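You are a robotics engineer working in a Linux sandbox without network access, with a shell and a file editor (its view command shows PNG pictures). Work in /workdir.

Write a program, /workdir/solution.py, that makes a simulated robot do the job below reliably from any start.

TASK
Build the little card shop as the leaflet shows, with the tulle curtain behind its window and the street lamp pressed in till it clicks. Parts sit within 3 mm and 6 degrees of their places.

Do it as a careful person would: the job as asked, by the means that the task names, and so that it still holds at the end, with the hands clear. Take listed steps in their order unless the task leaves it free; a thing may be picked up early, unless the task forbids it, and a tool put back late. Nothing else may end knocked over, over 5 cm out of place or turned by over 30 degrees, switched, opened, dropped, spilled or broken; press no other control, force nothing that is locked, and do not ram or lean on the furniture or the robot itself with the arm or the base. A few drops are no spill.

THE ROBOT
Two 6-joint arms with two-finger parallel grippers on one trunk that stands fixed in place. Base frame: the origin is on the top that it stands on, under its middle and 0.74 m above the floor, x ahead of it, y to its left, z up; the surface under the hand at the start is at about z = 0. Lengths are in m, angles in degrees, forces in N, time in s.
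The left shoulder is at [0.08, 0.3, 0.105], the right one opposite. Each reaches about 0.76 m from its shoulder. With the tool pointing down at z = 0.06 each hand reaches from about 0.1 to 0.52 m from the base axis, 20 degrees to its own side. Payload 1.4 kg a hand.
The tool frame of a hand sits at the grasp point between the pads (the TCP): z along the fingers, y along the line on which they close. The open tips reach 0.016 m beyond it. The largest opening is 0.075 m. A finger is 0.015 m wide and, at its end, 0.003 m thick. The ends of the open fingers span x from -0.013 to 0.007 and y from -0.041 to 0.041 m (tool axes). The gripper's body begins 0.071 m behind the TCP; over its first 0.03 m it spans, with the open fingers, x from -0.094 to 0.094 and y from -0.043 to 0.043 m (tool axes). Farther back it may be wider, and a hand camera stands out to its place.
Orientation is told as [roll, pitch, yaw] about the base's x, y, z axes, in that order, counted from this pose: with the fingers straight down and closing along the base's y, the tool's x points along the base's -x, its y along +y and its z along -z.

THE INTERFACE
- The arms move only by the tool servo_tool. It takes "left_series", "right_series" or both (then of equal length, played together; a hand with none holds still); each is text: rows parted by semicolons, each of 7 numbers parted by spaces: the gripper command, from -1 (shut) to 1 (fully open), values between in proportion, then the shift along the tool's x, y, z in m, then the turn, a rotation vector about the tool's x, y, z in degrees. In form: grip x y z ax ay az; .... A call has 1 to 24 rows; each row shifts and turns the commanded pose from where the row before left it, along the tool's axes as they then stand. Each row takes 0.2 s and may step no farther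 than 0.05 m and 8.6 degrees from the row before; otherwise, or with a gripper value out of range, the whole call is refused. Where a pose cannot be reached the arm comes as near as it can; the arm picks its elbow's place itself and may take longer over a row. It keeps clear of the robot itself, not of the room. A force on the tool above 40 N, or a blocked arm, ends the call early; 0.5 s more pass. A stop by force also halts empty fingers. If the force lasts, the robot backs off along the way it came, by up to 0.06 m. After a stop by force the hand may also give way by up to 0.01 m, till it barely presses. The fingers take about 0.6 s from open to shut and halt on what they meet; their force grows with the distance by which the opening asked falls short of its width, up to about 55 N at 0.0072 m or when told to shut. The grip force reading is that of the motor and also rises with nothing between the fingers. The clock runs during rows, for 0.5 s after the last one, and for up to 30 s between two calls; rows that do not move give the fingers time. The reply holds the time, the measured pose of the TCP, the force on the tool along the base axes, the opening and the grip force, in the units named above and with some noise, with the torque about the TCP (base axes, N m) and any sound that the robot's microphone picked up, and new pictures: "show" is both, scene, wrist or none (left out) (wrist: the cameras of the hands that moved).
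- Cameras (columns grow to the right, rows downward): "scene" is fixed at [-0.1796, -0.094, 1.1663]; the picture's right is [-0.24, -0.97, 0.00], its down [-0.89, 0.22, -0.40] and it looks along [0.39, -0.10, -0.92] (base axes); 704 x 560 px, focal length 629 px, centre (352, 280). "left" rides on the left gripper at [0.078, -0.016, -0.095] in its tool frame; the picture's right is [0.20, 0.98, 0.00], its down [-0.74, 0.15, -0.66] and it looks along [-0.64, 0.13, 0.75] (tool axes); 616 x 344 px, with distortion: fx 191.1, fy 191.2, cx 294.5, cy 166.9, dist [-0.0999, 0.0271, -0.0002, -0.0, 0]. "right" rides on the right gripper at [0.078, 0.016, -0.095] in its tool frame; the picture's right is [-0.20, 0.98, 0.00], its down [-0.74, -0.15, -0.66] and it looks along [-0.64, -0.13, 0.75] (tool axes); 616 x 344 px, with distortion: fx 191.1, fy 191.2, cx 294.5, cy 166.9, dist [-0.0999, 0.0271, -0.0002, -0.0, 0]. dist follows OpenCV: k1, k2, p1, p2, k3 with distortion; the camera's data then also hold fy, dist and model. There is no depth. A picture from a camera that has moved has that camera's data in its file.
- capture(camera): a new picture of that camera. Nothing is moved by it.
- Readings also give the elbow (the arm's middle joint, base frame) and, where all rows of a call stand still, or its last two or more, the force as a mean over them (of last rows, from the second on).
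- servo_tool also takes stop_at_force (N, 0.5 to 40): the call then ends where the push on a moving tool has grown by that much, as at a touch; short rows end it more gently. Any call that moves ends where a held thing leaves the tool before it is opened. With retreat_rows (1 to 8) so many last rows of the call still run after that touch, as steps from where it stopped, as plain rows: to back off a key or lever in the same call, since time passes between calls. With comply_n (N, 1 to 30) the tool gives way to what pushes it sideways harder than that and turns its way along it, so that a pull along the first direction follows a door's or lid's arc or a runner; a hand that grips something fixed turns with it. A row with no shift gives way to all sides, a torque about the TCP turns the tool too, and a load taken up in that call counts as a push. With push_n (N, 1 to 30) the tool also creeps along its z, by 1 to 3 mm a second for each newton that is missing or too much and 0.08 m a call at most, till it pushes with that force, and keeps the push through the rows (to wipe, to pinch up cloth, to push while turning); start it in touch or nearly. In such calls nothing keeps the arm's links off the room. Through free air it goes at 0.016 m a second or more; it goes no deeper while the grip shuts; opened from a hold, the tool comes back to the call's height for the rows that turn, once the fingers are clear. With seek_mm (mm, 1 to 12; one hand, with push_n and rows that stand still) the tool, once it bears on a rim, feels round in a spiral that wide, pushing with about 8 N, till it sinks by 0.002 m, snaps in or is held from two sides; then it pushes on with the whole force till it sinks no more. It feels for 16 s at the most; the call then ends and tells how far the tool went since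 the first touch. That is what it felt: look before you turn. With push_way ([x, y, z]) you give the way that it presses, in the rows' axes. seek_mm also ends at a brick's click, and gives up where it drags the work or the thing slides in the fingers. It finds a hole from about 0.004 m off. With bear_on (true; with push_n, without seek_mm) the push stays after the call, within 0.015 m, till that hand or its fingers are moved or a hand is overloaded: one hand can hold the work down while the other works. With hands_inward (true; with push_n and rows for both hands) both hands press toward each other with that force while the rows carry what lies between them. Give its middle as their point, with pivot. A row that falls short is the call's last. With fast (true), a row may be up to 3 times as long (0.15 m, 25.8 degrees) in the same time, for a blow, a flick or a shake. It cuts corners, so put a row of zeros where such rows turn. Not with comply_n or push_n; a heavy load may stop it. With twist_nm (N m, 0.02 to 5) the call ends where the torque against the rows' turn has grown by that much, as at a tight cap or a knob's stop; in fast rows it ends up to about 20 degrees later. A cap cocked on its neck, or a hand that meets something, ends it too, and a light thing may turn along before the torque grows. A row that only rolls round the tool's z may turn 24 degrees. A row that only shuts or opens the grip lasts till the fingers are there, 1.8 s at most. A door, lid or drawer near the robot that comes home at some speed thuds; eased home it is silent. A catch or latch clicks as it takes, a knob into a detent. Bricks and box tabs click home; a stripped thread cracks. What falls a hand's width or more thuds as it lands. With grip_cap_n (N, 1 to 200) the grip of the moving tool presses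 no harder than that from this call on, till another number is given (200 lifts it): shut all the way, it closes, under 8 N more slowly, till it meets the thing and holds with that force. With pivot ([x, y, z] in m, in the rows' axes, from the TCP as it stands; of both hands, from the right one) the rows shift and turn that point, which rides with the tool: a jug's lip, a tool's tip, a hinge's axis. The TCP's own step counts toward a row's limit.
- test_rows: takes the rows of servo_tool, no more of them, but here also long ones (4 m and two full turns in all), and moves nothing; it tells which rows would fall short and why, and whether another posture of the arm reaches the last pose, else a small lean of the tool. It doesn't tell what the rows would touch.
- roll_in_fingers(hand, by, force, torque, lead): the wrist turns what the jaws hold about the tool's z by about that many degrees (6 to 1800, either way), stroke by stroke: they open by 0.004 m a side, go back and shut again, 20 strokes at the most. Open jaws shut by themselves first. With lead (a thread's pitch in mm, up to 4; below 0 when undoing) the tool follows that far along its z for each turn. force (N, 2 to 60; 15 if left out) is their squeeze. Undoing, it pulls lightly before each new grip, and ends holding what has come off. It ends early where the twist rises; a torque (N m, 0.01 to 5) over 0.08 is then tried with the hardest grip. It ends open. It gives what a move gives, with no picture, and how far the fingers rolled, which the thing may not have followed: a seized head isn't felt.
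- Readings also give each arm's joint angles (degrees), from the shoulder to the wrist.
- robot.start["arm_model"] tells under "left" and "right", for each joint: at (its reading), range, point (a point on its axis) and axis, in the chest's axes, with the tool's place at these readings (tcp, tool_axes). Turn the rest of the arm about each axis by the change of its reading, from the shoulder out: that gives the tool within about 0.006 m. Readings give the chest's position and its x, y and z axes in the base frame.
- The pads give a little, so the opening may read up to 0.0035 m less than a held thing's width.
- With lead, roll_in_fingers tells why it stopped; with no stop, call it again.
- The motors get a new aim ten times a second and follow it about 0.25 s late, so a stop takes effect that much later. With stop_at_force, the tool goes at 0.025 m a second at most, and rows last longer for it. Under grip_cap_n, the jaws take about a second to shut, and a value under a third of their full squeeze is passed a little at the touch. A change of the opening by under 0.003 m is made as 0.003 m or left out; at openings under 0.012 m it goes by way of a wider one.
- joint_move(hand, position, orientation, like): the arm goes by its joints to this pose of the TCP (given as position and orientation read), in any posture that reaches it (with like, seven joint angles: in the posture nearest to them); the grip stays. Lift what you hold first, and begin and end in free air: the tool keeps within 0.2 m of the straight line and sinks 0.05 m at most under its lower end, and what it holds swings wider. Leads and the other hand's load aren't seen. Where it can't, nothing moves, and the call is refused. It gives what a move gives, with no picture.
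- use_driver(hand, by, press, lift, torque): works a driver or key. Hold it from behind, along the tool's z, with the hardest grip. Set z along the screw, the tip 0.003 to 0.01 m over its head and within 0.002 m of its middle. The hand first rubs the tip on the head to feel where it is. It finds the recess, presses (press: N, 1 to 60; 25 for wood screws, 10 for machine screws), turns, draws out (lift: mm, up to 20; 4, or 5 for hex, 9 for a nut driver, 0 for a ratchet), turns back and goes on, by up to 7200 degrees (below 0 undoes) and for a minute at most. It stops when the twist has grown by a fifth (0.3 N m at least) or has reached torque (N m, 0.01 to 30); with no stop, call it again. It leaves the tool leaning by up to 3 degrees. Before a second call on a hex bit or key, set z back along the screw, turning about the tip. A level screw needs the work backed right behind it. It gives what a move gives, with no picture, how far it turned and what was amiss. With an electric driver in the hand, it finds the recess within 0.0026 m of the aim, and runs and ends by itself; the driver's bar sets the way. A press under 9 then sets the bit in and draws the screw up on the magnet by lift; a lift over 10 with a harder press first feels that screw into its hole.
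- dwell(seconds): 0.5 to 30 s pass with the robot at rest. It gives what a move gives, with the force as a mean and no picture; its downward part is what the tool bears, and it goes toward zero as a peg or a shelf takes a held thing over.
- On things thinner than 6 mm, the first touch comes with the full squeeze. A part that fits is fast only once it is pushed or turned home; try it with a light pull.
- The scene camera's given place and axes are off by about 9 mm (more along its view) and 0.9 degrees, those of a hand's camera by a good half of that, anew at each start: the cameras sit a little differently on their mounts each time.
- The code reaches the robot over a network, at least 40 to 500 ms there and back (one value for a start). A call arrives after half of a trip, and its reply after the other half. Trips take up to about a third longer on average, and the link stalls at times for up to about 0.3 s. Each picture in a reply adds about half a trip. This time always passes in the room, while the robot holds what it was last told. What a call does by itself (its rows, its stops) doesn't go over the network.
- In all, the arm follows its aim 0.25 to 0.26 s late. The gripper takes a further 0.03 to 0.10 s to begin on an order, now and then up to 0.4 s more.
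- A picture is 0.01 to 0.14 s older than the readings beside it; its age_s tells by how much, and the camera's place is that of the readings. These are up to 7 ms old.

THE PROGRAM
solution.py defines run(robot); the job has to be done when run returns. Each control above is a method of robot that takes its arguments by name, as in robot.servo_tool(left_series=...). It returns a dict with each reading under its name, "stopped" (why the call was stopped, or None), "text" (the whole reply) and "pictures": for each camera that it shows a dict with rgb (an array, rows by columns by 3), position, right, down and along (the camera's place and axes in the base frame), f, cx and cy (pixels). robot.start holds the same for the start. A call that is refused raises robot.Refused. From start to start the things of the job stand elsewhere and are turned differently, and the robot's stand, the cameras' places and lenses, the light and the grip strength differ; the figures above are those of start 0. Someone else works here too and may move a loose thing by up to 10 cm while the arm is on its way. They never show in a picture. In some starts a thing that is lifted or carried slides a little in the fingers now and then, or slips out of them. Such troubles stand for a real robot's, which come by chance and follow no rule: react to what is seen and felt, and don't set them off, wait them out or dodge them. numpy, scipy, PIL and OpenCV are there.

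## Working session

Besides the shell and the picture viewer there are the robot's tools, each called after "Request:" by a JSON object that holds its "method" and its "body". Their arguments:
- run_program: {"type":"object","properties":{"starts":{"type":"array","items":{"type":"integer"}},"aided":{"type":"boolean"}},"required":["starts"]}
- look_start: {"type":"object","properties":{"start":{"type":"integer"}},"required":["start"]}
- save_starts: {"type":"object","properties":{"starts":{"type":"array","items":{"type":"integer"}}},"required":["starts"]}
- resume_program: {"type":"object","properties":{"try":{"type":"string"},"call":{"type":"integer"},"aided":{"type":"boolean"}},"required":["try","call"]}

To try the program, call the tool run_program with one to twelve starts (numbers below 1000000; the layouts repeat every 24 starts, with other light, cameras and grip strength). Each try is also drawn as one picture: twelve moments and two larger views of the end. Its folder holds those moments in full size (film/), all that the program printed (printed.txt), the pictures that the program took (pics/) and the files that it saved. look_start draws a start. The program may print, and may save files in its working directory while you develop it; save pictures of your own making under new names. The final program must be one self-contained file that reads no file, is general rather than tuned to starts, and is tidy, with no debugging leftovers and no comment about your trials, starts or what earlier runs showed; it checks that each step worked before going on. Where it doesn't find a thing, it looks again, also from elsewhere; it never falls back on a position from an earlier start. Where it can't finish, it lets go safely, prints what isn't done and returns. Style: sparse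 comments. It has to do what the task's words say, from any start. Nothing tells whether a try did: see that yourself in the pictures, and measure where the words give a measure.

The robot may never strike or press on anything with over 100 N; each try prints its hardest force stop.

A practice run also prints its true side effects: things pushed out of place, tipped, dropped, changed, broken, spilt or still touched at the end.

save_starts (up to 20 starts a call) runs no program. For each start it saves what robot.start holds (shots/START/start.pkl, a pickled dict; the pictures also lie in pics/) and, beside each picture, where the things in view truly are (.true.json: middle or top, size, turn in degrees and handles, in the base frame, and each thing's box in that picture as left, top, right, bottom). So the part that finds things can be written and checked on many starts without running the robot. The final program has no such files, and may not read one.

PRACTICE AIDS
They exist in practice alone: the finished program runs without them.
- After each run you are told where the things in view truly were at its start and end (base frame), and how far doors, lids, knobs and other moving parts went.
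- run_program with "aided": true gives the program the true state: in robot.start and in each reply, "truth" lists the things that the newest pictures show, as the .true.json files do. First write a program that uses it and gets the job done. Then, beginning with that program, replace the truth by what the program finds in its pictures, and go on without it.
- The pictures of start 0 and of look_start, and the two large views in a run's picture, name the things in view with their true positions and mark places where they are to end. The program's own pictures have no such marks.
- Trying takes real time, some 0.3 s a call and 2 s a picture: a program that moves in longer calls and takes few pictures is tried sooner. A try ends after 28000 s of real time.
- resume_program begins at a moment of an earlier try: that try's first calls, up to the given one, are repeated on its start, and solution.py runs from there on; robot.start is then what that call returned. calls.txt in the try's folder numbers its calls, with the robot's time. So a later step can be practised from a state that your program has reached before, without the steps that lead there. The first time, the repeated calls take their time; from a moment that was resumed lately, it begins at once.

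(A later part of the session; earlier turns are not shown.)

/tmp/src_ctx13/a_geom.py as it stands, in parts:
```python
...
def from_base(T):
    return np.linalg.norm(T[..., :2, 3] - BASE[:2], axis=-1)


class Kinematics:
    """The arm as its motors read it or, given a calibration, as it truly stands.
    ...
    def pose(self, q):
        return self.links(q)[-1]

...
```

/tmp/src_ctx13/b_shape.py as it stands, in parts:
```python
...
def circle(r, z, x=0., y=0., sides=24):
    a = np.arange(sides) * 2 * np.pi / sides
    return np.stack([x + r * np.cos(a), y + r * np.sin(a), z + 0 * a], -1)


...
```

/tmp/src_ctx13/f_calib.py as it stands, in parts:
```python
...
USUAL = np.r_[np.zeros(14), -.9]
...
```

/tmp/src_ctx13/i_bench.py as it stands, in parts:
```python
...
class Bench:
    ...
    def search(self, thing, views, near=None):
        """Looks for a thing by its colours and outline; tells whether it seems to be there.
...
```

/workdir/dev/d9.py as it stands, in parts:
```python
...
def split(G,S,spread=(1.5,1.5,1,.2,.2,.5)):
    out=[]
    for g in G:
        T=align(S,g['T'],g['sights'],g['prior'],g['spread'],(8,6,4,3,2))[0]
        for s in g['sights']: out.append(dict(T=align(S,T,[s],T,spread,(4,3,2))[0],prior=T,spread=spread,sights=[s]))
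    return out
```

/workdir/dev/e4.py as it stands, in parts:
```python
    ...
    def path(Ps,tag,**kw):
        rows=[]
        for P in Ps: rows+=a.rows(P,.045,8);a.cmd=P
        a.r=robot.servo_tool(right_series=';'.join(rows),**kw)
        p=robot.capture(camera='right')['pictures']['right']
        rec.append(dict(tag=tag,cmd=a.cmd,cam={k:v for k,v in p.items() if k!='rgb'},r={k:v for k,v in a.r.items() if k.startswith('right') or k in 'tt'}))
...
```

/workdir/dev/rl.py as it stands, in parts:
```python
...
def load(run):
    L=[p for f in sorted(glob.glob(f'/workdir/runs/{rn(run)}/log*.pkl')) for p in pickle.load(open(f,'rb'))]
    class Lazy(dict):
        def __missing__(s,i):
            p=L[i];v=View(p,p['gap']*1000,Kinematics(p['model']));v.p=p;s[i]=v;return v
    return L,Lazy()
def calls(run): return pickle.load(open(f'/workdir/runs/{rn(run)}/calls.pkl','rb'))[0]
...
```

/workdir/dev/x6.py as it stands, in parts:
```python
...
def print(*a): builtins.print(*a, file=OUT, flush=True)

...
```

```bash
cd /workdir && cat dev/hook.py dev/x6.py dev/sum.py; ls runs | tail -20
```

```text
# ================================================================ dev
import pickle, time
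np.set_printoptions(precision=2, suppress=True, linewidth=170)
LOG = []; TAG = ['']; TRUTH = {}
NAMES = {'counter': 'little shop counter', 'dress form': 'little dress form', 'lamp': 'little street lamp', 'roof': 'lattice roof',
         'chimney': 'brick chimney', 'left pot': 'little rose pot', 'right pot': 'little rose pot', 'curtain': 'tulle curtain',
         'rear wall': 'striped rear wall', 'left wall': 'short side wall', 'right wall': 'short side wall', 'gate': 'arched gate',
         'front wall': 'shop front wall', 'sign': 'roof sign', 'plinth': 'shop plinth'}
B = [None]


def note_truth(r):
    d = {}
    for t in r.get('truth') or []:
        T = shift(t['centre'][0] * 1000, t['centre'][1] * 1000, t['foot_top_z'][0] * 1000) @ turn('z', t['yaw'])
        if not any(np.linalg.norm(T - U) < 3 for U, _ in d.get(t['name'], [])):
            d.setdefault(t['name'], []).append((T, t))
    TRUTH.update(d)
    return d


def _look(self):
    r = self.robot.capture(camera='right'); p = dict(r['pictures']['right']); note_truth(r); b = B[0]
    v = View(p, self.gap, self.model); v.index = len(LOG)
    p.update(tag=TAG[0], gap=self.gap / 1000, truth=r.get('truth'), q=self.q, aim=self.aim, model=self.model.values,
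             things={t.name: (t.pose, t.local if t is b.load else None) for t in [b.plinth, b.rack] + b.parts if t.local is not None and (t.base is not b.rack or b.rack.local is not None)}, n=COUNT[0], site=b.site.pose if b.load else None, shown=getattr(b, 'shown', None))
    LOG.append(p)
    return v
Arm.look = _look


def true_in_plinth(name, near=None):
    P = TRUTH['shop plinth'][0][0]
    l = [(vector(inv(P) @ T)[[0, 1, 2, 5]], t['tilt']) for T, t in TRUTH.get(NAMES[name], [])]
    return l if near is None or not l else min(l, key=lambda x: np.linalg.norm(x[0][:2] - near[:2, 3]))


def extra(r):
    return [l[:230] for l in r['text'].split('\n') if not l.startswith(('left', 'chest', 'right_', 't:', 'truth', 'right joints'))]


CALLS = []; STATES = {}; RESUME = None; COUNT = [0]


class Spy:
    def __init__(self, robot): self._r = robot
    def __getattr__(self, k):
        f = getattr(self._r, k)
        if k not in ('servo_tool', 'capture', 'joint_move', 'dwell', 'test_rows'): return f
        def g(**kw):
            COUNT[0] += 1
            r = f(**kw)
            if k not in ('capture', 'test_rows'):
                CALLS.append(dict(n=COUNT[0], kind=k, tag=TAG[0], t=r['t'], force=r['right_ft_force'], torque=r['right_wrist_torque'], gap=r['right_finger_gap'], extra=extra(r), stopped=r['stopped'],
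                                  joints=r['right_joint angles'], opts={a: v for a, v in kw.items() if a != 'right_series'}))
                if r['stopped'] or CALLS[-1]['extra']: print('   !! call', COUNT[0], r['stopped'], CALLS[-1]['extra'])
            return r
        return g


_send = Arm.send
def _send2(self, path, **o):
    r = _send(self, path, **o); CALLS[-1].update(aim=self.aim.copy(), q=self.q.copy(), sag=self.sag.copy())
    return r
Arm.send = _send2


def snapshot(b):
    a = b.arm
    STATES[COUNT[0]] = pickle.loads(pickle.dumps(dict(n=COUNT[0], tag=TAG[0], model=a.model.values, arm={k: getattr(a, k) for k in ('aim', 'sag', 'opening', 'in_step')}, load=b.load and b.load.name,
        b={k: v for k, v in vars(b).items() if k in ('shown', 'grip', 'margin', 'grasp', 'twist', 'shaken')}, unchecked=[p.name for p in b.unchecked], imprint=vars(b.imprint) if b.load else None, flags={t.name: (t.seated, t.dropped, t.sway, t.bias, t.settings) for t in b.parts}, truth=TRUTH,
        things={t.name: ('arm' if t.base is a else t.base and t.base.name, t.local) for t in [b.plinth, b.rack] + b.parts},
        site=b.load and (b.site.host and b.site.host.name, b.site.mouth, b.site.depth, b.site.attitude))))
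    return COUNT[0]


def restore(b, S):
    a = b.arm; a.model = Kinematics(S['model']); vars(a).update(S['arm']); vars(b).update(S['b']); COUNT[0] = S['n']; TRUTH.update(S['truth'])
    by = {t.name: t for t in [b.plinth, b.rack] + b.parts}; by['arm'] = a; by[None] = None
    for n, (base, local) in S['things'].items(): by[n].base, by[n].local = by[base], local
    if S['site']: b.site = Site(by[S['site'][0]], *S['site'][1:])
    b.load = by[S['load']]; b.unchecked = [by[n] for n in S.get('unchecked', [])]
    for n, f in S['flags'].items(): by[n].seated, by[n].dropped, by[n].sway, by[n].bias, by[n].settings = f
    if b.load: b.imprint = Imprint.__new__(Imprint); vars(b.imprint).update(S['imprint'])


def save():
    for i in range(0, min(len(LOG), 500), 50): pickle.dump(LOG[i:i + 50], open('log%03d.pkl' % i, 'wb'))
    pickle.dump((CALLS, STATES), open('calls.pkl', 'wb'))

import builtins
def print(*a): builtins.print(*a, file=OUT, flush=True)

def wrap_print(name, show, cls=Builder, before=False):
    f = getattr(cls, name)
    def g(self, *a, **k):
        if before: show(self, *a)
        r = f(self, *a, **k)
        if not before: show(self, *a)
        return r
    setattr(cls, name, g)
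def rel(b): return vector(inv(b.site.pose) @ (b.load.pose if b.load else b.arm.pose))
def F(b): return b.arm.reply['right_ft_force']
def truth_of(b, part):
    if not TRUTH or 'shop plinth' not in TRUTH or part.base is b.rack: return ''
    want = inv(b.plinth.pose) @ part.home.pose; want[2, 3] -= 2.5 * (part.home.host is not b.plinth); t = true_in_plinth(part.name, want)
    return 'TRUE %s tilt %s' % (t[0] - vector(want)[[0, 1, 2, 5]], t[1]) if len(t) else ''
def show_load(b, v):
    d = getattr(b.imprint, 'dbg', None); b.imprint.dbg = None
    if d and d[1] > d[0] + .04: print('   load', len(LOG) - 1, '%.2f %.2f' % d[:2], d[2], 'SLID' if d[1] >= d[0] + .1 else '')
wrap_print('lower', lambda b, h: print('   lower %.0f' % h, rel(b), 'F', F(b)))
wrap_print('wedge', lambda b: print('   wedge', rel(b), 'F', F(b)))
wrap_print('straddle', lambda b, p, g: print('   straddle', vector(inv(p.pose @ g) @ b.arm.pose), p.bias))
wrap_print('check_load', show_load)
wrap_print('track_plinth', lambda b, v: print('   plinth', vector(b.plinth.pose)[[0, 1, 2, 5]], np.array(v.dbg).round(2)))
wrap_print('locate', lambda b, t, *a: print('   locate', t.name, len(LOG) - 1, '%.2f' % b.support, vector(t.pose)[[0, 1, 2, 5]]))
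wrap_print('search', lambda b, t, *a: print('   search', t.name, '%.2f %.2f' % b.found, '' if t.local is None else 'tilt %.0f' % tilt_of(t.pose)))
wrap_print('press', lambda a, p, f: print('   press', f, rel(B[0]), 'F', F(B[0])), Arm)
wrap_print('close_on', lambda b, p, g, r: print('==', p.name, 'cost %.1f' % b.cost, 'tilt %.0f' % np.degrees(np.arcsin(g[2, 0])), g[:3, 3], 'to', np.round(b.site.mouth), 'pic', len(LOG), 'call', COUNT[0]), before=True)
wrap_print('lift', lambda b, d: print('   gap %.1f force %.0f' % (b.arm.gap, b.arm.reply['right_grip_force']), 'call', snapshot(b)))
wrap_print('take', lambda b, p, g: print('   take', vector(b.shown @ g), vector(p.local @ g)))
wrap_print('examine', lambda b, p: print(' examine', p.name, '%.2f' % b.seen[0], b.seen[1].round(1), truth_of(b, p), 'pic', len(LOG), np.round(b.seen[2], 2)))
wrap_print('click_in', lambda b, l: (b.arm.look(), print(' clicked', truth_of(b, l))))
wrap_print('advance', lambda b, p: (TAG.__setitem__(0, p.name), snapshot(b)), before=True)
wrap_print('recover', lambda b, t: print(' recover', COUNT[0], len(LOG)), before=True)
wrap_print('survey', lambda b: TAG.__setitem__(0, 'survey'), before=True)
_init = Builder.__init__
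def _init2(self, robot):
    _init(self, robot); B[0] = self
    if RESUME: restore(self, RESUME); self.survey = lambda: None
Builder.__init__ = _init2
_run = run


def run(robot):
    global OUT; OUT = open('dev.txt', 'w')
    try:
        _run(Spy(robot)); B[0].arm.look(); import resource; print('t', B[0].arm.reply['t'], 'MB', resource.getrusage(0).ru_maxrss // 1024, 'cpu %.0f' % time.process_time())
    except Exception:
        import traceback; print('CRASH', traceback.format_exc())
    finally:
        save(); OUT.close()
import sys,glob,re
for f in sorted(glob.glob('/workdir/runs/%03d_*start*/dev.txt'%int(sys.argv[1]))):
    if len(sys.argv)>2 and f.split('start')[1].split('/')[0] not in sys.argv[2:]: continue
    t=open(f).read();out=[];last=None;name=''
    for l in t.split('\n'):
        if l.startswith('=='): name=l[3:].split(' cost')[0];tries=0;cur=len(out);out.append('')
        if re.match(r'   lower (-2|75|-4|2) ',l) and name:
            tries+=1
            if tries>2: out[cur]='%s x%d'%(name,tries)
        if 'SLID' in l: out.append('slid '+name+re.sub(' +',' ',l[l.index('['):-5]))
        if '!! call' in l and 'snap' not in l and 'left the' not in l and 'stopped' not in l: out.append('!'+re.sub(r'.*\(row \d+: |.*\[','',l)[:22])
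        m=re.match(r' (examine|clicked) ?(.*?) ?([\d.]+ \[.*?\])? ?TRUE \[(.*?)\] tilt (\d+)',l)
        if m:
            v=[float(x) for x in m[4].split()]
            if max(map(abs,v[:2]))>2.4 or abs(v[2])>1.6 or int(m[5])>3: out.append('BAD %s %s t%s'%(m[2] or 'lamp',[round(x) for x in v[:3]],m[5]))
        if l and not l.startswith((' ','==')): out.append(l.replace('Trouble with the ','T:').replace(' does not stand right; it is taken again.',' redo')[:90]);last=l
    o2=[]
    for o in out:
        if o and (not o2 or o2[-1]!=o): o2.append(o)
    print(f.split('/')[3][4:],' | '.join(o2))
043_start33
043_start34
043_start35
043_start36
043_start37
043_start38
043_start39
043_start40
043_start41
044_start36
045_start36
046_start35
047_start34
047_start35
048_start36
048_start40
048_start42
048_start43
048_start44
048_start45
```

```bash
cd /workdir && grep -n -A28 '^== lamp' runs/048_start40/dev.txt | cut -c1-150 | head -50; cat dev/tmp/d5.py; cat dev/tmp/v2.py; cat dev/off.py
```

```text
154:== lamp cost 0.8 tilt -0 [ 0.  0. 23.] to [-80. -60.  16.] pic 139 call 532
155-   locate lamp 139 0.73 [ 375.41 -636.75    0.01   -0.  ]
156-   locate lamp 140 0.75 [ 375.35 -637.06   -0.09   -0.  ]
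157-   take [-0.48 -0.37  2.16  0.14  0.44  0.  ] [-0.48 -0.37  2.16  0.14  0.44  0.  ]
158-   gap 16.4 force 50 call 549
159-   plinth [ 335.63 -297.65    0.01  -13.39] [ 41.   149.7   75.44  29.     9.  ]
160-   plinth [ 336.29 -298.4    -0.04  -13.34] [45.   90.19 38.4  26.   11.34]
161-   plinth [ 336.19 -299.76    0.01  -13.64] [ 45.   111.2   48.9   26.    11.21]
162-   lower -2 [ 0.76  0.97 -0.03 -0.22 -0.06  0.11] F [1.0, -0.4, 3.5]
163-   press 6 [ 1.89  1.46 -0.35 -0.35 -0.1   0.11] F [1.3, 0.4, 8.6]
164-   press 8 [  6.51   8.83  29.64 -89.51 154.81   0.28] F [1.4, -0.4, 2.0]
165-   press 13 [ 13.35   9.99  22.72 -88.54 153.36  -1.03] F [0.8, 1.1, 7.3]
166-Trouble with the lamp: it did not click.
167- recover 582 146
168:== lamp cost 8.8 tilt -0 [ 0.  0. 63.] to [  96. -618.    0.] pic 146 call 588
169-   plinth [ 335.64 -297.51    0.16  -13.44] [ 31.   136.22  64.56  15.     8.9 ]
170-   plinth [ 336.   -298.27   -0.01  -13.33] 0.79
171-   take [-0.9  -0.14 -0.03 -0.8   0.16  0.  ] [-0.9  -0.14 -0.03 -0.8   0.16  0.  ]
172-   gap 14.6 force 50 call 603
173-   lower -3 [-0.88  2.58 -0.77  0.03 -0.06  0.2 ] F [-0.4, -1.4, 6.3]
174:== lamp cost 0.8 tilt -0 [ 0.  0. 23.] to [-80. -60.  16.] pic 152 call 614
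175-   locate lamp 152 0.81 [  95.87 -623.28   -0.01  141.46]
176-   locate lamp 153 0.71 [  96.62 -623.75   -0.08  141.46]
177-   take [-0.35 -0.34 -0.33 -0.11  0.63 -0.  ] [-0.35 -0.34 -0.33 -0.11  0.63 -0.  ]
178-   gap 16.4 force 50 call 628
179-   plinth [ 335.4  -298.09    0.09  -13.28] [ 41.   126.71  63.76  27.     8.05]
180-   plinth [ 336.42 -298.86   -0.09  -13.51] [ 51.   100.28  36.39  28.    14.76]
181-   plinth [ 336.44 -299.59   -0.26  -13.62] [42.   91.65 40.26 25.   15.16]
182-   lower -2 [ 1.21  0.69  0.41  0.01 -0.02  0.07] F [0.0, 0.5, 4.6]
183-   press 6 [ 1.87  0.35 -0.    0.08 -0.23  0.06] F [-0.8, -0.9, 7.6]
184-   press 8 [  3.61   3.05  31.71 -69.05 164.86  -0.39] F [1.3, -0.8, 7.5]
185-   press 13 [  4.3    3.24  31.08 -68.87 164.85  -0.68] F [1.0, 0.9, 14.2]
186-   !! call 662 None ['heard: snap']
187-   press 18 [  3.82   3.65  29.76 -69.02 164.8   -1.03] F [0.2, 0.6, 18.1]
188- clicked TRUE [  -0.64    0.33   -0.   -125.  ] tilt 0
189-   plinth [ 335.2  -298.43   -0.15  -13.37] 0.79
190- examine curtain 0.73 [-0.1  1.1  0.1 10.7 -0.  -0.1] TRUE [  0.16   5.83   0.   180.  ] tilt 11 pic 166 6
191-The curtain does not stand right; it is taken again.
192- examine gate 0.60 [-0.2  0.1 -0.1 -0.9 -0.1  0.2] TRUE [  -0.07   -0.58   -0.   -179.  ] tilt 0 pic 168 2
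193-== front wall cost 9.6 tilt -35 [-32.   0.  76.] to [-45.  56.  18.] pic 168 call 686
194-   plinth [ 335.54 -298.13   -0.24  -13.33] 0.72
195-   plinth [ 335.75 -299.22    0.02  -13.6 ] 0.73
196-   take [-0.41 -0.09  1.98 -0.02  0.66 -0.  ] [-0.17  0.    1.98  0.    0.66  0.  ]
197-   gap 2.3 force 50 call 700
198-   locate rack 172 0.74 [310.6  -81.68  -0.05 -94.85]
199-   locate rack 173 0.79 [311.83 -82.1   -0.02 -94.83]
200-   locate rack 174 0.76 [312.55 -82.7    0.16 -94.89]
201-   lower 2 [ 1.24  0.84  1.6   0.03 -0.05 -0.02] F [1.6, 0.0, 0.1]
202-   lower -3 [ 1.22  0.96 -0.6   0.03 -0.05 -0.12] F [-1.3, -0.3, 1.1]
import sys;sys.path.insert(0,'/workdir/dev')
from rl import *
run=sys.argv[1];a,b=int(sys.argv[2]),int(sys.argv[3]);ref=sys.argv[4] if len(sys.argv)>4 else 'plinth'
C=calls(run);L,V=load(run)
for c in C:
    if a<=c['n']<=b and 'q' in c:
        p=[p for p in L if p['n']<=c['n']][-1];m=Kinematics(p['model']);T=inv(p['things'][ref][0])@m.pose(c['q'])
        print(c['n'],'tcp',T[:3,3].round(1),'z',T[:3,2].round(2),'q',np.round(c['q']),'gap %.1f'%(c['gap']*1000),'F',c['force'],c['opts'] or '',(c['extra'] or [''])[0][-60:])
import sys;sys.path.insert(0,'/workdir/dev')
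from rl import *
name=sys.argv[1];run=sys.argv[2];L,V=load(run);ims=[]
for i in map(int,sys.argv[3:]):
    v=V[i];T=v.p['things'][name][0];p,_=v.outline(SH[name],T,scr(v,name));uv=v.pixel(apply(inv(v.camera)@T,p))
    c=v.pixel(apply(inv(v.camera)@T,SH[name].corners));m=(c.min(0)+c.max(0))/2;r=max((c.max(0)-c.min(0)).max()/2+8,25)
    box=np.array([m-r,m+r]);S=300/(2*r)
    a=zoom(v,box,S=S,pad=0,pts=[]);b=zoom(v,box,S=S,pad=0,pts=[(uv,(0,255,0))])
    ims.append(np.vstack([cv2.resize(x,(300,300)) for x in (a,b)]))
cv2.imwrite('/tmp/o.png',np.hstack(ims))
"""offline builder from a logged picture or snapshot"""
from rl import *
class Fake:
    start=pickle.load(open('/workdir/shots/0/start.pkl','rb'))
    def servo_tool(self,**k): return dict(self.start,stopped=None,text="")
    def test_rows(self,**k): return {'text':'ok'}
def from_pic(p):
    b=Builder(Fake());b.margin=14;b.arm.model=Kinematics(p['model']);b.arm.q=b.arm.aim=p['q'];b.arm.gap=b.arm.opening=p['gap']*1000
    th=p['things'];b.plinth.put(th['plinth'][0]);b.rack.put(th['rack'][0])
    for t in b.parts:
        T,loc=th[t.name]
        if loc is not None: t.base,t.local,b.load=b.arm,loc,t
        elif np.linalg.norm((T-t.home.pose)[:3,3])<12: t.put(T,t.home.host);t.seated=True
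        elif t.slot and abs(T[2,3]-6)<3: t.put(T,b.rack)
        else: t.put(T)
    b.by={t.name:t for t in b.parts}
    return b
def from_state(run,n):
    S=pickle.load(open(f'/workdir/runs/{rn(run)}/calls.pkl','rb'))[1];S=S[min(S,key=lambda k:abs(k-n))]
    b=Builder(Fake());a=b.arm;b.margin=14;a.model=Kinematics(S['model']);vars(a).update(S['arm']);a.q=a.aim
    by={t.name:t for t in [b.plinth,b.rack]+b.parts};b.by=dict(by);by['arm']=a;by[None]=None
    for n,(base,local) in S['things'].items(): by[n].base,by[n].local=by[base],local
    b.load=by[S['load']]
    for n,f in S['flags'].items(): by[n].seated,by[n].dropped=f[:2]
    return b
```

```bash
cd /workdir && grep -n -A14 '^== lamp' runs/048_start43/dev.txt | cut -c1-150 | head -50; for r in runs/047* runs/048*; do grep -h -B4 ' take' $r/dev.txt | grep -E '^==| take' | paste - - | awk -v r=$r '{print r, $0}' | sed -E 's/ +/ /g; s/cost [0-9.]+ //; s/to \[.*call [0-9]+//' | python -c "
import sys,re
for l in sys.stdin:
    m=re.search(r'take \[(.*?)\]',l)
    if m:
        v=[float(x) for x in m[1].split()]
        if abs(v[0])>3 or abs(v[2])>2.5: print(l.strip()[:130])
"; done
```

```text
143:== lamp cost 0.9 tilt -0 [ 0.  0. 23.] to [-80. -60.  16.] pic 125 call 481
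144-   locate lamp 125 0.72 [ 251.21 -760.04   -0.11    0.  ]
145-   locate lamp 126 0.73 [ 251.52 -759.83   -0.11    0.  ]
146-   take [ 1.65  0.15 -6.48 -0.83  1.01  0.  ] [ 1.65  0.15 -6.48 -0.83  1.01  0.  ]
147-   gap 16.3 force 59 call 497
148-   plinth [ 263.3  -396.31   -0.14  -95.11] 0.79
149-   plinth [ 264.3  -395.76    0.1   -95.21] 0.71
150-   plinth [ 263.73 -396.41    0.1   -95.3 ] 0.65
151-   lower -2 [-0.64  0.55  5.75  0.02  0.27 -0.53] F [-0.4, 2.4, 13.6]
152-   lower 22 [-2.4   0.83 20.66  0.14  0.   -0.62] F [-1.3, 0.0, -0.2]
153-   lower -2 [-1.34  0.32  6.14  0.15  0.14 -0.42] F [-2.5, 4.0, 15.8]
154-   lower 22 [-2.92  1.66 19.78 -0.    0.01 -0.62] F [0.2, -0.7, -1.8]
155-   lower -2 [-3.98  3.36  6.13 -0.36 -0.04 -0.44] F [-2.1, 2.3, 15.5]
156-   lower 12 [-6.08  5.72 10.63  0.    0.16 -0.43] F [-0.3, 0.9, -1.6]
157-   plinth [ 264.01 -395.86    0.06  -95.29] 0.64
--
195:== lamp cost 0.8 tilt -0 [ 0.  0. 23.] to [-80. -60.  16.] pic 143 call 698
196-   locate lamp 143 0.81 [  96.63 -620.25   -0.02 -143.54]
197-   locate lamp 144 0.71 [  97.46 -620.09   -0.08 -143.54]
198-   take [-1.04  0.31  1.21 -0.2   0.55 -0.  ] [-1.04  0.31  1.21 -0.2   0.55 -0.  ]
199-   gap 16.3 force 59 call 710
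200-   plinth [ 264.08 -396.46   -0.08  -95.06] 0.77
201-   plinth [ 264.46 -396.75    0.08  -95.34] 0.71
202-   plinth [ 264.04 -397.03    0.21  -95.4 ] 0.65
203-   lower -2 [-0.02 -0.61  0.77 -0.25  0.06  0.07] F [-1.2, 2.9, 7.7]
204-   press 6 [ 1.42 -1.33  0.63 -0.28 -0.16  0.28] F [0.1, -0.4, 8.4]
205-   press 8 [  1.7   -1.01  31.99  45.78 172.29   0.07] F [0.5, -0.2, 7.9]
206-   !! call 743 None ['heard: snap']
207-   press 13 [  1.68  -0.36  29.75  45.79 171.9    0.86] F [-0.4, 1.4, 12.6]
208- clicked TRUE [ -0.06  -0.21   0.   -55.  ] tilt 0
209- examine curtain 0.81 [-0.3  1.6  0.7  0.7 -0.1 -0.7] TRUE [ -0.22   0.22   0.   179.  ] tilt 0 pic 153 2
runs/047_start34 == left pot tilt 5 [ 0. 0. 27.] 	 take [ 3.22 0.11 0.34 0.07 -0.22 -0. ] [ 3.22 0.11 0.34 0.07 -0.22 -0. ]
runs/047_start35 == rear wall tilt -10 [ 0. 0. 66.] 	 take [-5.67 0.56 2.6 0.04 -0.18 0.31] [-1.64 0. 2.61 0. -0.17 0. ]
runs/048_start36 == roof tilt -20 [ 0. 0. 47.] 	 take [ 4.48 -0.19 -0.13 0.31 -0.42 0.57] [ 4.48 -0.19 -0.13 0.31 -0.42 0.57]
runs/048_start40 take [ 0.65 0.01 4.22 0.67 -0.21 -0.04] [ 0.65 0.01 4.22 0.67 -0.21 -0.04]	== dress form tilt -0 [ 0. 0. 54.]
runs/048_start40 take [-5.27 -0.15 -0.47 -0.02 -0.03 0. ] [-0.93 0. -0.45 -0. -0.06 0. ]	== left wall tilt -15 [ 0. 0. 70.]
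runs/048_start43 == rear wall tilt -15 [ 0. 0. 66.] 	 take [-5.22 0.7 -0.22 0.05 -0.3 0.34] [-1.2 0. -0.19 0. -0.3 0. ]
runs/048_start43 == lamp tilt -0 [ 0. 0. 23.] 	 take [ 1.65 0.15 -6.48 -0.83 1.01 0. ] [ 1.65 0.15 -6.48 -0.83 1.01 0. ]
runs/048_start44 == rear wall tilt -15 [-20. 0. 66.] 	 take [-3.2 0.16 1.03 0.24 -0.37 0.16] [-2.81 0. 1.02 -0. -0.35 0. ]
runs/048_start44 == front wall tilt -0 [-17. 0. 67.] 	 take [-2.95 0.36 -3.74 -0.47 -0.98 0.23] [-4.94 0. -3.77 0. -1. 0. ]
runs/048_start44 take [-4.89 -0.11 -0.15 0.53 0.02 0.17] [-1.15 0. -0.16 0. 0.05 0. ]	 take [ 2.73 0. -0.92 0.62 -0. 0.12] [ 0.4 0
```

```bash
cd /workdir && python dev/tmp/d5.py 48_43 484 497 lamp; python dev/tmp/d5.py 48_40 558 582; python dev/tmp/v2.py lamp 48_43 125 126 127 128 145
```

```text
485 tcp [  3.1   2.3 117.9] z [ 0.06 -0.12 -0.99] q [ -61.   45.   43.   86.   90. -104.] gap 38.5 F [-2.2, 3.7, -1.5]  
487 tcp [ 4.1 -0.4 25.8] z [ 0.   -0.01 -1.  ] q [ -62.   53.   49.   79.   90. -104.] gap 38.5 F [0.7, -1.6, 0.0] {'stop_at_force': 15} 
488 tcp [ 5.5 -0.1 24.9] z [ 0.   -0.01 -1.  ] q [ -62.   53.   49.   79.   90. -104.] gap 38.5 F [-1.3, 0.6, -0.3]  
489 tcp [ 1.1  2.3 16.2] z [-0.    0.01 -1.  ] q [ -62.   53.   51.   78.   90. -104.] gap 38.5 F [1.1, -0.5, -0.2] {'stop_at_force': 15} 
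490 tcp [ 2.9  2.7 15.3] z [-0.    0.01 -1.  ] q [ -62.   53.   51.   78.   90. -104.] gap 38.5 F [0.5, -0.5, 1.0]  
491 tcp [ 1.8  2.9 17.6] z [-0.    0.01 -1.  ] q [ -62.   53.   51.   78.   90. -104.] gap 38.5 F [-2.2, 4.0, -2.0] {'stop_at_force': 15} 
492 tcp [ 3.5  3.6 16.4] z [-0.    0.01 -1.  ] q [ -62.   53.   52.   78.   90. -104.] gap 38.5 F [-1.0, 2.1, -0.3]  
493 tcp [ 3.5  3.6 16.6] z [-0.    0.01 -1.  ] q [ -62.   53.   51.   78.   90. -104.] gap 16.3 F [-0.5, -0.2, -0.1] {'grip_cap_n': 200} 
495 tcp [ 3.8  3.5 19.2] z [ 0.  0. -1.] q [ -62.   53.   51.   78.   90. -104.] gap 16.3 F [-2.0, 3.4, -1.7]  
496 tcp [  4.2   6.9 133.8] z [ 0.07 -0.14 -0.99] q [ -61.   43.   43.   87.   90. -103.] gap 16.3 F [3.3, -6.2, 1.0]  
559 tcp [-80.  -62.   37.5] z [-0.02 -0.   -1.  ] q [-25. -13. 136.  59.  91.  79.] gap 16.4 F [-0.5, 1.0, -1.3]  
560 tcp [-79.8 -61.7  33.3] z [-0.   -0.01 -1.  ] q [-25. -13. 137.  58.  91.  79.] gap 16.4 F [1.0, -0.4, 3.5]  
561 tcp [-80.5 -62.7  33. ] z [-0. -0. -1.] q [-25. -13. 137.  58.  91.  79.] gap 16.4 F [1.3, 0.4, 8.6]  
562 tcp [-80.1 -62.5  33.5] z [ 0.    0.01 -1.  ] q [-26. -13. 137.  58.  90.  78.] gap 16.4 F [0.2, 0.8, -0.9]  
563 tcp [-80.1 -62.4  33.6] z [ 0.    0.01 -1.  ] q [-26. -13. 137.  58.  90.  78.] gap 16.4 F [0.0, 0.3, -1.2]  
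564 tcp [-80.4 -63.5  33.7] z [ 0.    0.01 -1.  ] q [-26. -13. 137.  58.  90.  78.] gap 27.4 F [0.3, 0.6, 0.0] {'grip_cap_n': 200} 
565 tcp [-80.4 -63.5  33.7] z [ 0.    0.01 -1.  ] q [-26. -13. 137.  58.  90.  78.] gap 27.4 F [-0.3, 0.3, 0.0]  
566 tcp [-79.1 -64.8  49.7] z [ 0.03  0.   -1.  ] q [-26. -16. 135.  61.  90.  78.] gap 27.4 F [0.5, 1.5, -1.5]  
567 tcp [-79.  -65.1  49.5] z [ 0.03  0.   -1.  ] q [-26. -16. 135.  61.  90.  78.] gap 27.4 F [1.0, 0.0, -0.8]  
568 tcp [-79.8 -64.7  48.6] z [ 0.02  0.   -1.  ] q [-26. -15. 135.  61.  90.  78.] gap 27.4 F [-0.9, -0.4, 0.5]  
569 tcp [-80.3 -64.3  48.7] z [ 0.02  0.   -1.  ] q [-26. -15. 135.  61.  90.  78.] gap 27.4 F [-1.0, -0.5, -0.7]  
570 tcp [-80.2 -64.9  48.9] z [ 0.02  0.01 -1.  ] q [-27. -15. 135.  61.  90.  77.] gap 27.4 F [-1.1, 0.1, -0.8]  
571 tcp [-78.9 -65.9  48.9] z [ 0.03  0.   -1.  ] q [-27. -15. 135.  60.  90.  77.] gap 27.4 F [0.6, -1.5, 0.1]  
572 tcp [-79.7 -64.9  49. ] z [ 0.03  0.   -1.  ] q [-27. -16. 135.  61.  90.  78.] gap 27.4 F [0.6, -1.3, -0.3]  
573 tcp [-79.7 -64.9  49.2] z [ 0.03  0.   -1.  ] q [-27. -16. 135.  61.  90.  78.] gap 27.4 F [-0.3, -0.3, -0.6]  
574 tcp [-80.1 -65.4  49.4] z [ 0.03  0.01 -1.  ] q [-27. -16. 135.  61.  90.  77.] gap 27.4 F [-0.2, 0.0, -1.5]  
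575 tcp [-80.1 -65.3  49.4] z [ 0.03  0.01 -1.  ] q [-27. -16. 135.  61.  90.  77.] gap 27.4 F [-0.9, -0.2, -0.9]  
576 tcp [-81.3 -64.9  45.6] z [ 0.    0.01 -1.  ] q [-27. -14. 135.  61.  90.  77.] gap 27.4 F [-0.8, 1.5, 0.1]  
577 tcp [-81.2 -65.2  45.5] z [ 0.    0.01 -1.  ] q [-27. -14. 135.  61.  90.  77.] gap 13.4 F [0.7, -0.3, 0.4] {'grip_cap_n': 200} 
578 tcp [-81.3 -71.8  37.8] z [-0.01 -0.02 -1.  ] q [-27. -13. 136.  59.  92.  77.] gap 13.0 F [1.4, -0.4, 2.0]  
579 tcp [-86.7 -76.2  30.9] z [-0.04 -0.04 -1.  ] q [-28. -12. 137.  59.  93.  77.] gap 13.0 F [0.8, 1.1, 7.3]  
580 tcp [-86.3 -75.7  31.4] z [-0.03 -0.04 -1.  ] q [-28. -12. 137.  59.  93.  77.] gap 13.0 F [-0.5, -0.8, 2.6]  
581 tcp [-86.4 -75.8  31.4] z [-0.03 -0.04 -1.  ] q [-28. -12. 137.  59.  93.  77.] gap 13.0 F [0.4, 1.1, 0.2]  
582 tcp [-89.9 -75.2  32. ] z [-0.05 -0.03 -1.  ] q [-28. -12. 137.  60.  93.  76.] gap 26.9 F [-0.7, -0.1, 1.4] {'grip_cap_n': 200} 
```

View /tmp/o.png

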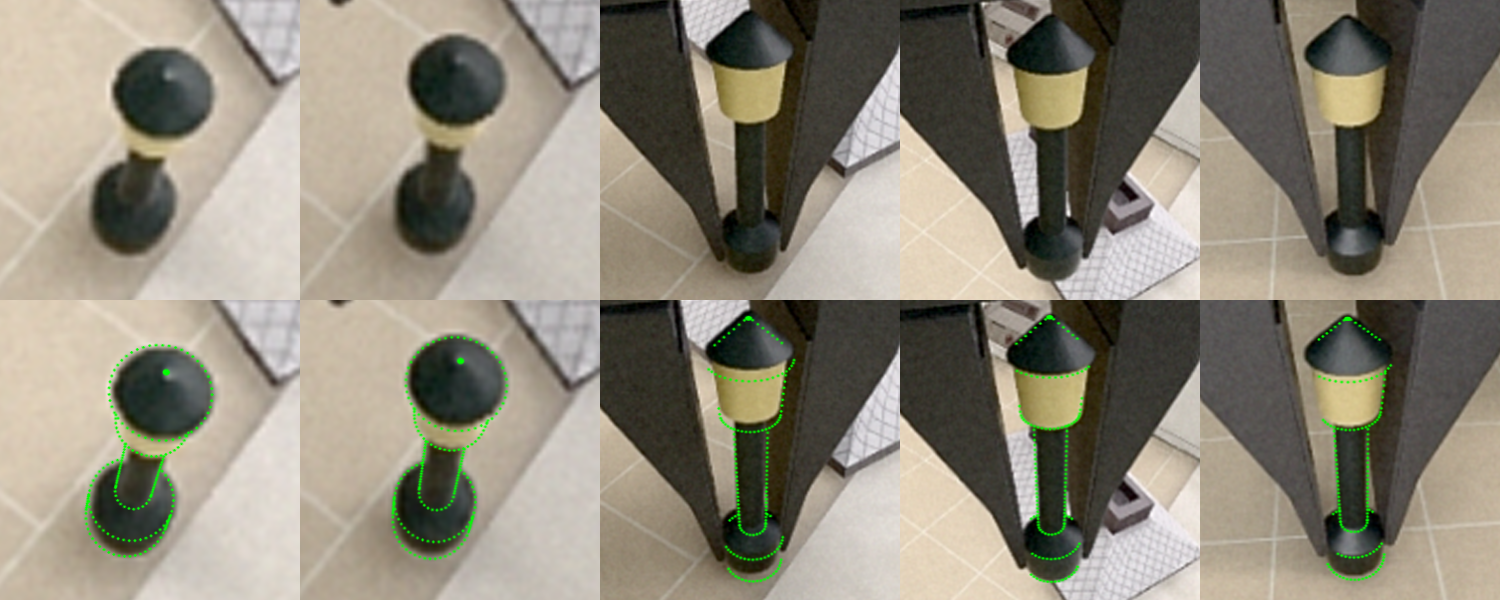

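```bash
cd /workdir && cat dev/rl.py | head -40; cat > dev/tmp/r1.py <<'E'
import sys;sys.path.insert(0,'/workdir/dev')
from rl import *
import glob
m=Kinematics(USUAL)
N={1:0,2:0,3:0}
for d in sorted(glob.glob('/workdir/runs/04[378]_start*')):
    try: C=pickle.load(open(d+'/calls.pkl','rb'))[0]
    except Exception: continue
    seq=[]
    for i,c in enumerate(C):
        if c['opts']=={'stop_at_force':15} and 'q' in c and 'q' in C[i-1] and i+1<len(C) and 'q' in C[i+1]:
            seq.append(i)
        elif 'grip_cap_n' in c['opts'] and seq:
            N[min(len(seq),3)]+=1
            if len(seq)>=3:
                z=[m.pose(C[k+1]['q'])[:3,3] for k in seq]
                r=from_base(m.pose(c['q']))
                dz=np.diff(z,axis=0)
                if np.abs(dz).max()>4: print(d[-11:],c['tag'],'r %.0f'%r,dz.round(1).tolist(),'sag',c['sag'].round(1),'aim-q',[(C[k]['aim']-C[k]['q'])[1:3].round(1).tolist() for k in seq])
            seq=[]
print(N)
E
python dev/tmp/r1.py
```

```text
from lib import *
def rn(run):
    a=run.strip('/').split('_');return glob.glob('/workdir/runs/%03d_*%s'%(int(a[0]),'start'+a[1].replace('start','') if len(a)>1 else ''))[0].split('/')[-1]
def load(run):
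    L=[p for f in sorted(glob.glob(f'/workdir/runs/{rn(run)}/log*.pkl')) for p in pickle.load(open(f,'rb'))]
    class Lazy(dict):
        def __missing__(s,i):
            p=L[i];v=View(p,p['gap']*1000,Kinematics(p['model']));v.p=p;s[i]=v;return v
    return L,Lazy()
def calls(run): return pickle.load(open(f'/workdir/runs/{rn(run)}/calls.pkl','rb'))[0]
_pl=Thing('plinth',PLINTH);KIT={p.name:p for p in kit(_pl,Thing('rack',RACK))};SH={n:p.shape for n,p in KIT.items()};SH.update(plinth=PLINTH,rack=RACK)
def scr(v,*but): return [v.fingers]+[(SH[n],T) for n,(T,_) in v.p['things'].items() if n not in but]
def whole(v,names,S=2.9):
    pts=[]
    for n,col in zip(names,[(0,255,0),(255,0,255),(0,255,255),(255,255,0)]*4):
        T=v.p['things'][n][0];p,_=v.outline(SH[n],T,scr(v,n));pts.append((v.pixel(apply(inv(v.camera)@T,p)),col))
    return zoom(v,np.array([[0,0],[615,343]]),S=S,pad=0,pts=pts)
NAMES = {'counter': 'little shop counter', 'dress form': 'little dress form', 'lamp': 'little street lamp', 'roof': 'lattice roof',
         'chimney': 'brick chimney', 'left pot': 'little rose pot', 'right pot': 'little rose pot', 'curtain': 'tulle curtain',
         'rear wall': 'striped rear wall', 'left wall': 'short side wall', 'right wall': 'short side wall', 'gate': 'arched gate',
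         'front wall': 'shop front wall', 'sign': 'roof sign', 'plinth': 'shop plinth'}
def tr(p,name): return [t for t in p['truth'] or [] if t['name']==NAMES[name]]
def true_centre(p,name):
    """true centre of the held part in my world, by way of the plinth"""
    P=tr(p,'plinth');t=tr(p,name)
    if not P or not t: return None
    t=max(t,key=lambda t:t['centre'][2]);P=P[0];Pt=shift(P['centre'][0]*1000,P['centre'][1]*1000,0)@turn('z',P['yaw'])
    return apply(p['things']['plinth'][0]@inv(Pt),[np.array(t['centre'])*1000])[0]
def episodes(L):
    out={}
    for i,p in enumerate(L):
        if p['tag'] in KIT: out.setdefault(p['tag'],[]).append(i)
    return out
def true_local(L,V,name,idx):
    """true centre in the hand frame"""
    c=[apply(inv(V[i].hand),[true_centre(L[i],name)])[0] for i in idx if L[i]['things'][name][1] is not None and i>=idx[0]+5 and true_centre(L[i],name) is not None]
    return np.mean(c,0) if c else None
SURVEYS=['020_start%d/'%s for s in (1,2,3,4,9,11,14,16,18,21,22,23)]
def survey(run):
    """views re-placed with the calibrated model, and true poses in my world"""
043_start30 rear wall r 418 [[-0.8, 3.1, -2.1], [-1.5, 4.2, 0.2]] sag [-0.3  0.4 -0.2  0.  -0.   0.2] aim-q [[0.5, 0.4], [0.0, 0.7], [-0.7, 0.9]]
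043_start30 front wall r 380 [[4.3, 3.2, 3.6], [0.1, -0.5, -0.2]] sag [-0.3  0.7 -0.3 -0.4 -0.1  0.3] aim-q [[-0.1, 0.1], [-0.2, -0.2], [-0.4, 1.0]]
043_start32 lamp r 401 [[-1.3, 4.4, -6.9], [0.9, 0.9, -0.1]] sag [-0.   0.1  0.6 -0.9 -0.1  0.2] aim-q [[0.2, 0.4], [-0.7, -0.2], [-0.8, -0.0]]
043_start32 roof r 497 [[-0.8, -1.2, 2.9], [-1.7, 2.0, -5.3]] sag [-0.3  0.4  0.7 -0.7 -0.  -0. ] aim-q [[-0.9, 0.0], [-1.1, 0.9], [-1.0, -0.3]]
043_start35 dress form r 363 [[-1.1, 1.6, -5.4], [0.6, -0.9, 4.2]] sag [-0.1  0.3 -0.1  0.  -0.1  0.1] aim-q [[0.1, 1.0], [-0.6, 0.2], [-0.0, -0.1]]
043_start36 left pot r 395 [[5.2, 2.3, 0.1], [-1.2, 0.5, -0.9]] sag [-0.2 -0.7  1.2 -0.   0.  -0.4] aim-q [[1.6, -1.4], [1.2, -1.6], [1.1, -1.0]]
043_start39 counter r 531 [[0.9, 0.6, 3.7], [2.0, -2.1, 4.7]] sag [-0.2 -0.1 -0.   0.2 -0.2 -0.2] aim-q [[-0.4, 0.3], [-0.4, -0.2], [0.2, 0.2]]
047_start34 roof r 424 [[1.6, -0.6, 4.5], [0.0, -0.9, -2.5]] sag [ 0.1 -0.4  1.  -0.2  0.1  0.3] aim-q [[0.8, -0.9], [1.0, -1.3], [1.0, -0.8]]
047_start35 right pot r 352 [[1.4, -1.6, -4.2], [-0.5, 1.5, -0.2]] sag [-0.4 -0.1  0.2  0.   0.  -0.4] aim-q [[0.9, 0.3], [0.6, 0.4], [-0.5, 0.5]]
047_start35 lamp r 425 [[2.1, -4.3, -2.7], [0.0, 0.0, -0.5]] sag [-0.1 -0.6  0.7 -0.3  0.  -0. ] aim-q [[1.6, -0.7], [1.1, -1.0], [0.2, -0.1]]
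048_start43 front wall r 332 [[-5.1, 0.5, -1.1], [-1.2, -0.1, 3.4]] sag [ 0.   0.2 -0.2 -0.1 -0.   0.1] aim-q [[-0.1, 0.7], [-0.7, 0.2], [-0.4, -0.4]]
048_start43 lamp r 486 [[-2.6, 2.7, -9.4], [0.6, 0.9, 1.0]] sag [-0.5 -0.6  0.5  0.2 -0.1 -0.4] aim-q [[-0.1, 1.5], [-0.0, -0.5], [0.1, -1.6]]
048_start44 rear wall r 447 [[-0.5, -0.8, -3.5], [-0.2, -0.3, 4.2]] sag [ 0.   0.8 -1.   0.4  0.1  0. ] aim-q [[-1.5, 1.6], [-1.4, 1.1], [-1.3, 0.7]]
048_start44 left wall r 373 [[2.8, 2.8, 6.3], [-2.2, -2.3, -4.4]] sag [-0.2  0.5 -0.2  0.   0.  -0.2] aim-q [[0.1, 0.1], [-0.0, 0.2], [0.1, 0.5]]
048_start44 front wall r 396 [[0.9, 0.8, 7.3], [-4.4, -2.5, -5.3]] sag [-0.1  1.  -1.   0.2  0.1 -0. ] aim-q [[-1.2, 0.6], [-1.4, 1.3], [-1.7, 1.4]]
048_start44 left pot r 412 [[0.7, -1.4, -0.6], [0.1, 0.8, -4.6]] sag [ 0.6 -0.3  0.3 -0.1  0.1  0.5] aim-q [[0.9, 0.1], [1.2, -0.7], [0.6, -0.2]]
{1: 127, 2: 71, 3: 77}
```

```bash
cd /workdir && python - <<'E'
import sys;sys.path.insert(0,'/workdir/dev')
from rl import *
np.set_printoptions(precision=2,suppress=True,linewidth=200)
for c in calls('48_40'):
    if c['n'] in (559,560,561,562,563,564,565,566,575,576,577,578,579,580,582): print(c['n'],c['q'],'aim-q',c['aim']-c['q'],'sag',c['sag'],c['force'])
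E
sed -n 95,174p src/a_geom.py
```

```text
559 [-24.91 -12.59 135.9   59.5   90.75  79.01] aim-q [ 1.1   0.77 -0.24 -0.08  0.05  1.18] sag [-0.6  -0.45  0.16  0.43 -0.04 -0.6 ] [-0.5, 1.0, -1.3]
560 [-24.89 -13.06 137.24  57.83  90.69  79.23] aim-q [ 0.62  0.71  0.85 -1.29  0.17  0.72] sag [-0.6  -0.45  0.16  0.43 -0.04 -0.6 ] [1.0, -0.4, 3.5]
561 [-25.29 -13.02 137.31  57.84  90.62  78.83] aim-q [ 0.99  1.44  1.17 -0.54  1.93  1.  ] sag [-0.6  -0.45  0.16  0.43 -0.04 -0.6 ] [1.3, 0.4, 8.6]
562 [-25.64 -13.15 137.36  57.71  90.09  78.46] aim-q [ 0.95  0.57 -0.22 -0.3   0.58  0.97] sag [-0.6  -0.45  0.16  0.43 -0.04 -0.6 ] [0.2, 0.8, -0.9]
563 [-25.7  -13.14 137.35  57.73  89.99  78.4 ] aim-q [ 0.66  0.44 -0.15 -0.45  0.14  0.66] sag [-0.6  -0.45  0.16  0.43 -0.04 -0.6 ] [0.0, 0.3, -1.2]
564 [-26.03 -13.15 137.34  57.76  90.    78.07] aim-q [ 0.99  0.45 -0.13 -0.48  0.13  0.99] sag [-0.6  -0.45  0.16  0.43 -0.04 -0.6 ] [0.3, 0.6, 0.0]
565 [-26.03 -13.15 137.34  57.76  90.    78.07] aim-q [ 0.6   0.45 -0.16 -0.43  0.04  0.6 ] sag [-0.6  -0.45  0.16  0.43 -0.04 -0.6 ] [-0.3, 0.3, 0.0]
566 [-26.42 -15.67 135.32  60.69  89.87  77.77] aim-q [ 1.05  0.19 -0.74  0.04  0.18  0.96] sag [-0.6  -0.45  0.16  0.43 -0.04 -0.6 ] [0.5, 1.5, -1.5]
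575 [-26.75 -15.6  135.36  60.82  89.72  77.34] aim-q [ 1.08  0.49 -0.29 -0.56  0.19  1.03] sag [-0.6  -0.56  0.25  0.38 -0.04 -0.6 ] [-0.9, -0.2, -0.9]
576 [-26.71 -14.24 135.34  60.81  89.71  77.27] aim-q [ 1.04  0.95 -0.27 -0.55  0.2   1.1 ] sag [-0.6  -0.56  0.25  0.45 -0.04 -0.6 ] [-0.8, 1.5, 0.1]
577 [-26.79 -14.2  135.33  60.78  89.72  77.19] aim-q [ 1.12  0.91 -0.26 -0.52  0.2   1.18] sag [-0.6  -0.56  0.25  0.45 -0.04 -0.6 ] [0.7, -0.3, 0.4]
578 [-27.09 -13.11 136.04  59.26  91.63  77.07] aim-q [0.89 0.84 0.78 0.92 0.58 0.72] sag [-0.6  -0.56  0.25  0.45 -0.04 -0.6 ] [1.4, -0.4, 2.0]
579 [-27.51 -12.28 136.93  58.83  93.09  76.77] aim-q [ 1.01  1.72  1.39 -0.29  1.87  0.95] sag [-0.6  -0.56  0.25  0.45 -0.04 -0.6 ] [0.8, 1.1, 7.3]
580 [-27.53 -12.39 136.92  58.8   92.85  76.62] aim-q [ 0.62  0.67 -0.24 -0.42  0.28  0.75] sag [-0.6  -0.56  0.25  0.45 -0.04 -0.6 ] [-0.5, -0.8, 2.6]
582 [-27.63 -12.35 136.81  59.78  92.88  76.45] aim-q [ 0.7   0.52 -0.15 -1.42  0.01  0.77] sag [-0.6  -0.56  0.25  0.45 -0.04 -0.6 ] [-0.7, -0.1, 1.4]
    return np.arange(-n, n + 1) * step


# ---------------------------------------------------------------- the arm

DOWN = turn('y', 180)
BASE = np.array([60., -300., 0.])
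WRIST_TO_TCP = shift(44, 0, 166.3)
LOWEST = np.array([-148, -88, 27, -88, 2, -118.])
HIGHEST = np.array([173, 118, 175, 88, 178, 118.])
MOUNT = np.array([[-.20277, -.73895, -.64252, 76.71], [.97923, -.15286, -.13323, 16.4],
                  [.00023, -.65619, .7546, -93.86], [0, 0, 0, 1]])
MOUNT = frame(vector(MOUNT))


def from_base(T):
    return np.linalg.norm(T[..., :2, 3] - BASE[:2], axis=-1)


class Kinematics:
    """The arm as its motors read it or, given a calibration, as it truly stands.

    A calibration holds six joint offsets, the camera's shift and turn on its mount,
    and the height and lean of the arm's stand.
    """

    def __init__(self, calibration=None):
        self.values = x = np.zeros(15) if calibration is None else calibration
        self.give = 0 if calibration is None else np.array([0, .35, 0, -.48, -.35, 0])
        self.mount = MOUNT @ frame(x[6:12])
        self.stand = shift(*BASE) @ shift(230) @ frame([0, 0, *x[12:], 0]) @ shift(-230)

    def error(self, q):
        lean = q - 90 * np.eye(6)[4]
        lean[..., 3] = q[..., 1:4].sum(-1) - 180
        return self.values[:6] + self.give * np.sin(np.radians(lean))

    def links(self, q):
        """Frames of the shoulder, elbow, forearm end and TCP."""
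        q = np.asarray(q, float)
        q = np.moveaxis(q + self.error(q), -1, 0)
        shoulder = self.stand @ turn('z', q[0]) @ shift(20, 0, 105) @ turn('y', q[1])
        elbow = shoulder @ shift(0, 0, 264) @ turn('y', q[2] - 90)
        forearm = elbow @ shift(245, 0, 60) @ turn('y', q[3] - 90)
        wrist = forearm @ shift(0, 0, -74) @ turn('x', 90 - q[4]) @ turn('z', -q[5]) @ DOWN
        return shoulder, elbow, forearm, wrist @ WRIST_TO_TCP

    def pose(self, q):
        return self.links(q)[-1]

    def joints(self, T):
        """Motor angles for poses of the TCP, NaN where out of reach."""
        W = inv(self.stand) @ T @ inv(WRIST_TO_TCP)
        x, y, z = np.moveaxis(W[..., :3, 3], -1, 0)
        swing = np.degrees(np.arctan2(y, x))
        M = turn('z', -swing) @ W @ DOWN
        pitch = np.arctan2(M[..., 0, 2], M[..., 2, 2])
        out, up = np.hypot(x, y) - 20 + 74 * np.sin(pitch), z - 105 + 74 * np.cos(pitch)
        a, b = 264, math.hypot(245, 60)
        cos = (out ** 2 + up ** 2 - a * a - b * b) / (2 * a * b)
        bend = np.arccos(np.where(np.abs(cos) < 1.01, cos.clip(-1, 1), np.nan))
        q2 = np.degrees(np.arctan2(out, up) - np.arctan2(b * np.sin(bend), a + b * np.cos(bend)))
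        q3 = np.degrees(bend + math.atan2(60, 245))
        q = np.stack([swing, q2, q3, np.degrees(pitch) + 180 - q2 - q3,
                      90 + np.degrees(np.arcsin(np.clip(M[..., 1, 2], -1, 1))),
                      -np.degrees(np.arctan2(M[..., 1, 0], M[..., 1, 1]))], -1)
        return q - self.error(q - self.values[:6])

    def room(self, q):
        """Degrees left to the nearest joint limit."""
        low = LOWEST + np.maximum(-self.values[:6] - 2, 0)
        high = HIGHEST - np.maximum(self.values[:6] - 2, 0)
        return np.nan_to_num(np.minimum(q - low, high - q).min(-1), nan=-99)

    def jacobian(self, q, point):
        """Motion, in its own axes, of a frame fixed to the tool, per degree of each joint."""
        return vector(inv(self.pose(q) @ point) @ self.pose(q + .01 * np.eye(6)) @ point).T / .01


MOTORS = Kinematics()
```

```bash
cd /workdir && cat > dev/tmp/r2.py <<'E'
import sys;sys.path.insert(0,'/workdir/dev')
from rl import *
ims=[]
for run in sys.argv[1:]:
    C=calls(run);im=np.full((160,1500,3),255,np.uint8);n=C[-1]['n']
    for y in (-1,0,1): cv2.line(im,(0,80-40*y),(1500,80-40*y),(200,200,200))
    tag=None
    for c in C:
        x=int(c['n']/n*1490)
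        if c['tag']!=tag: tag=c['tag'];cv2.putText(im,tag[:7],(x,12),0,.4,(0,0,0))
        if c['kind']=='joint_move': cv2.line(im,(x,0),(x,160),(0,160,0))
        if c['extra']: cv2.line(im,(x,130),(x,160),(0,0,0))
        if 'q' in c:
            d=c['aim']-c['q']
            cv2.circle(im,(x,int(80-40*d[0])),1,(0,0,255),-1);cv2.circle(im,(x,int(80-40*d[5])),1,(255,0,0),-1)
    cv2.putText(im,run,(0,150),0,.5,(0,0,0));ims.append(im)
cv2.imwrite('/tmp/o.png',np.vstack(ims))
E
python dev/tmp/r2.py 48_40 48_43 48_44 48_36 48_42 47_34
```

```text
(no output)
```

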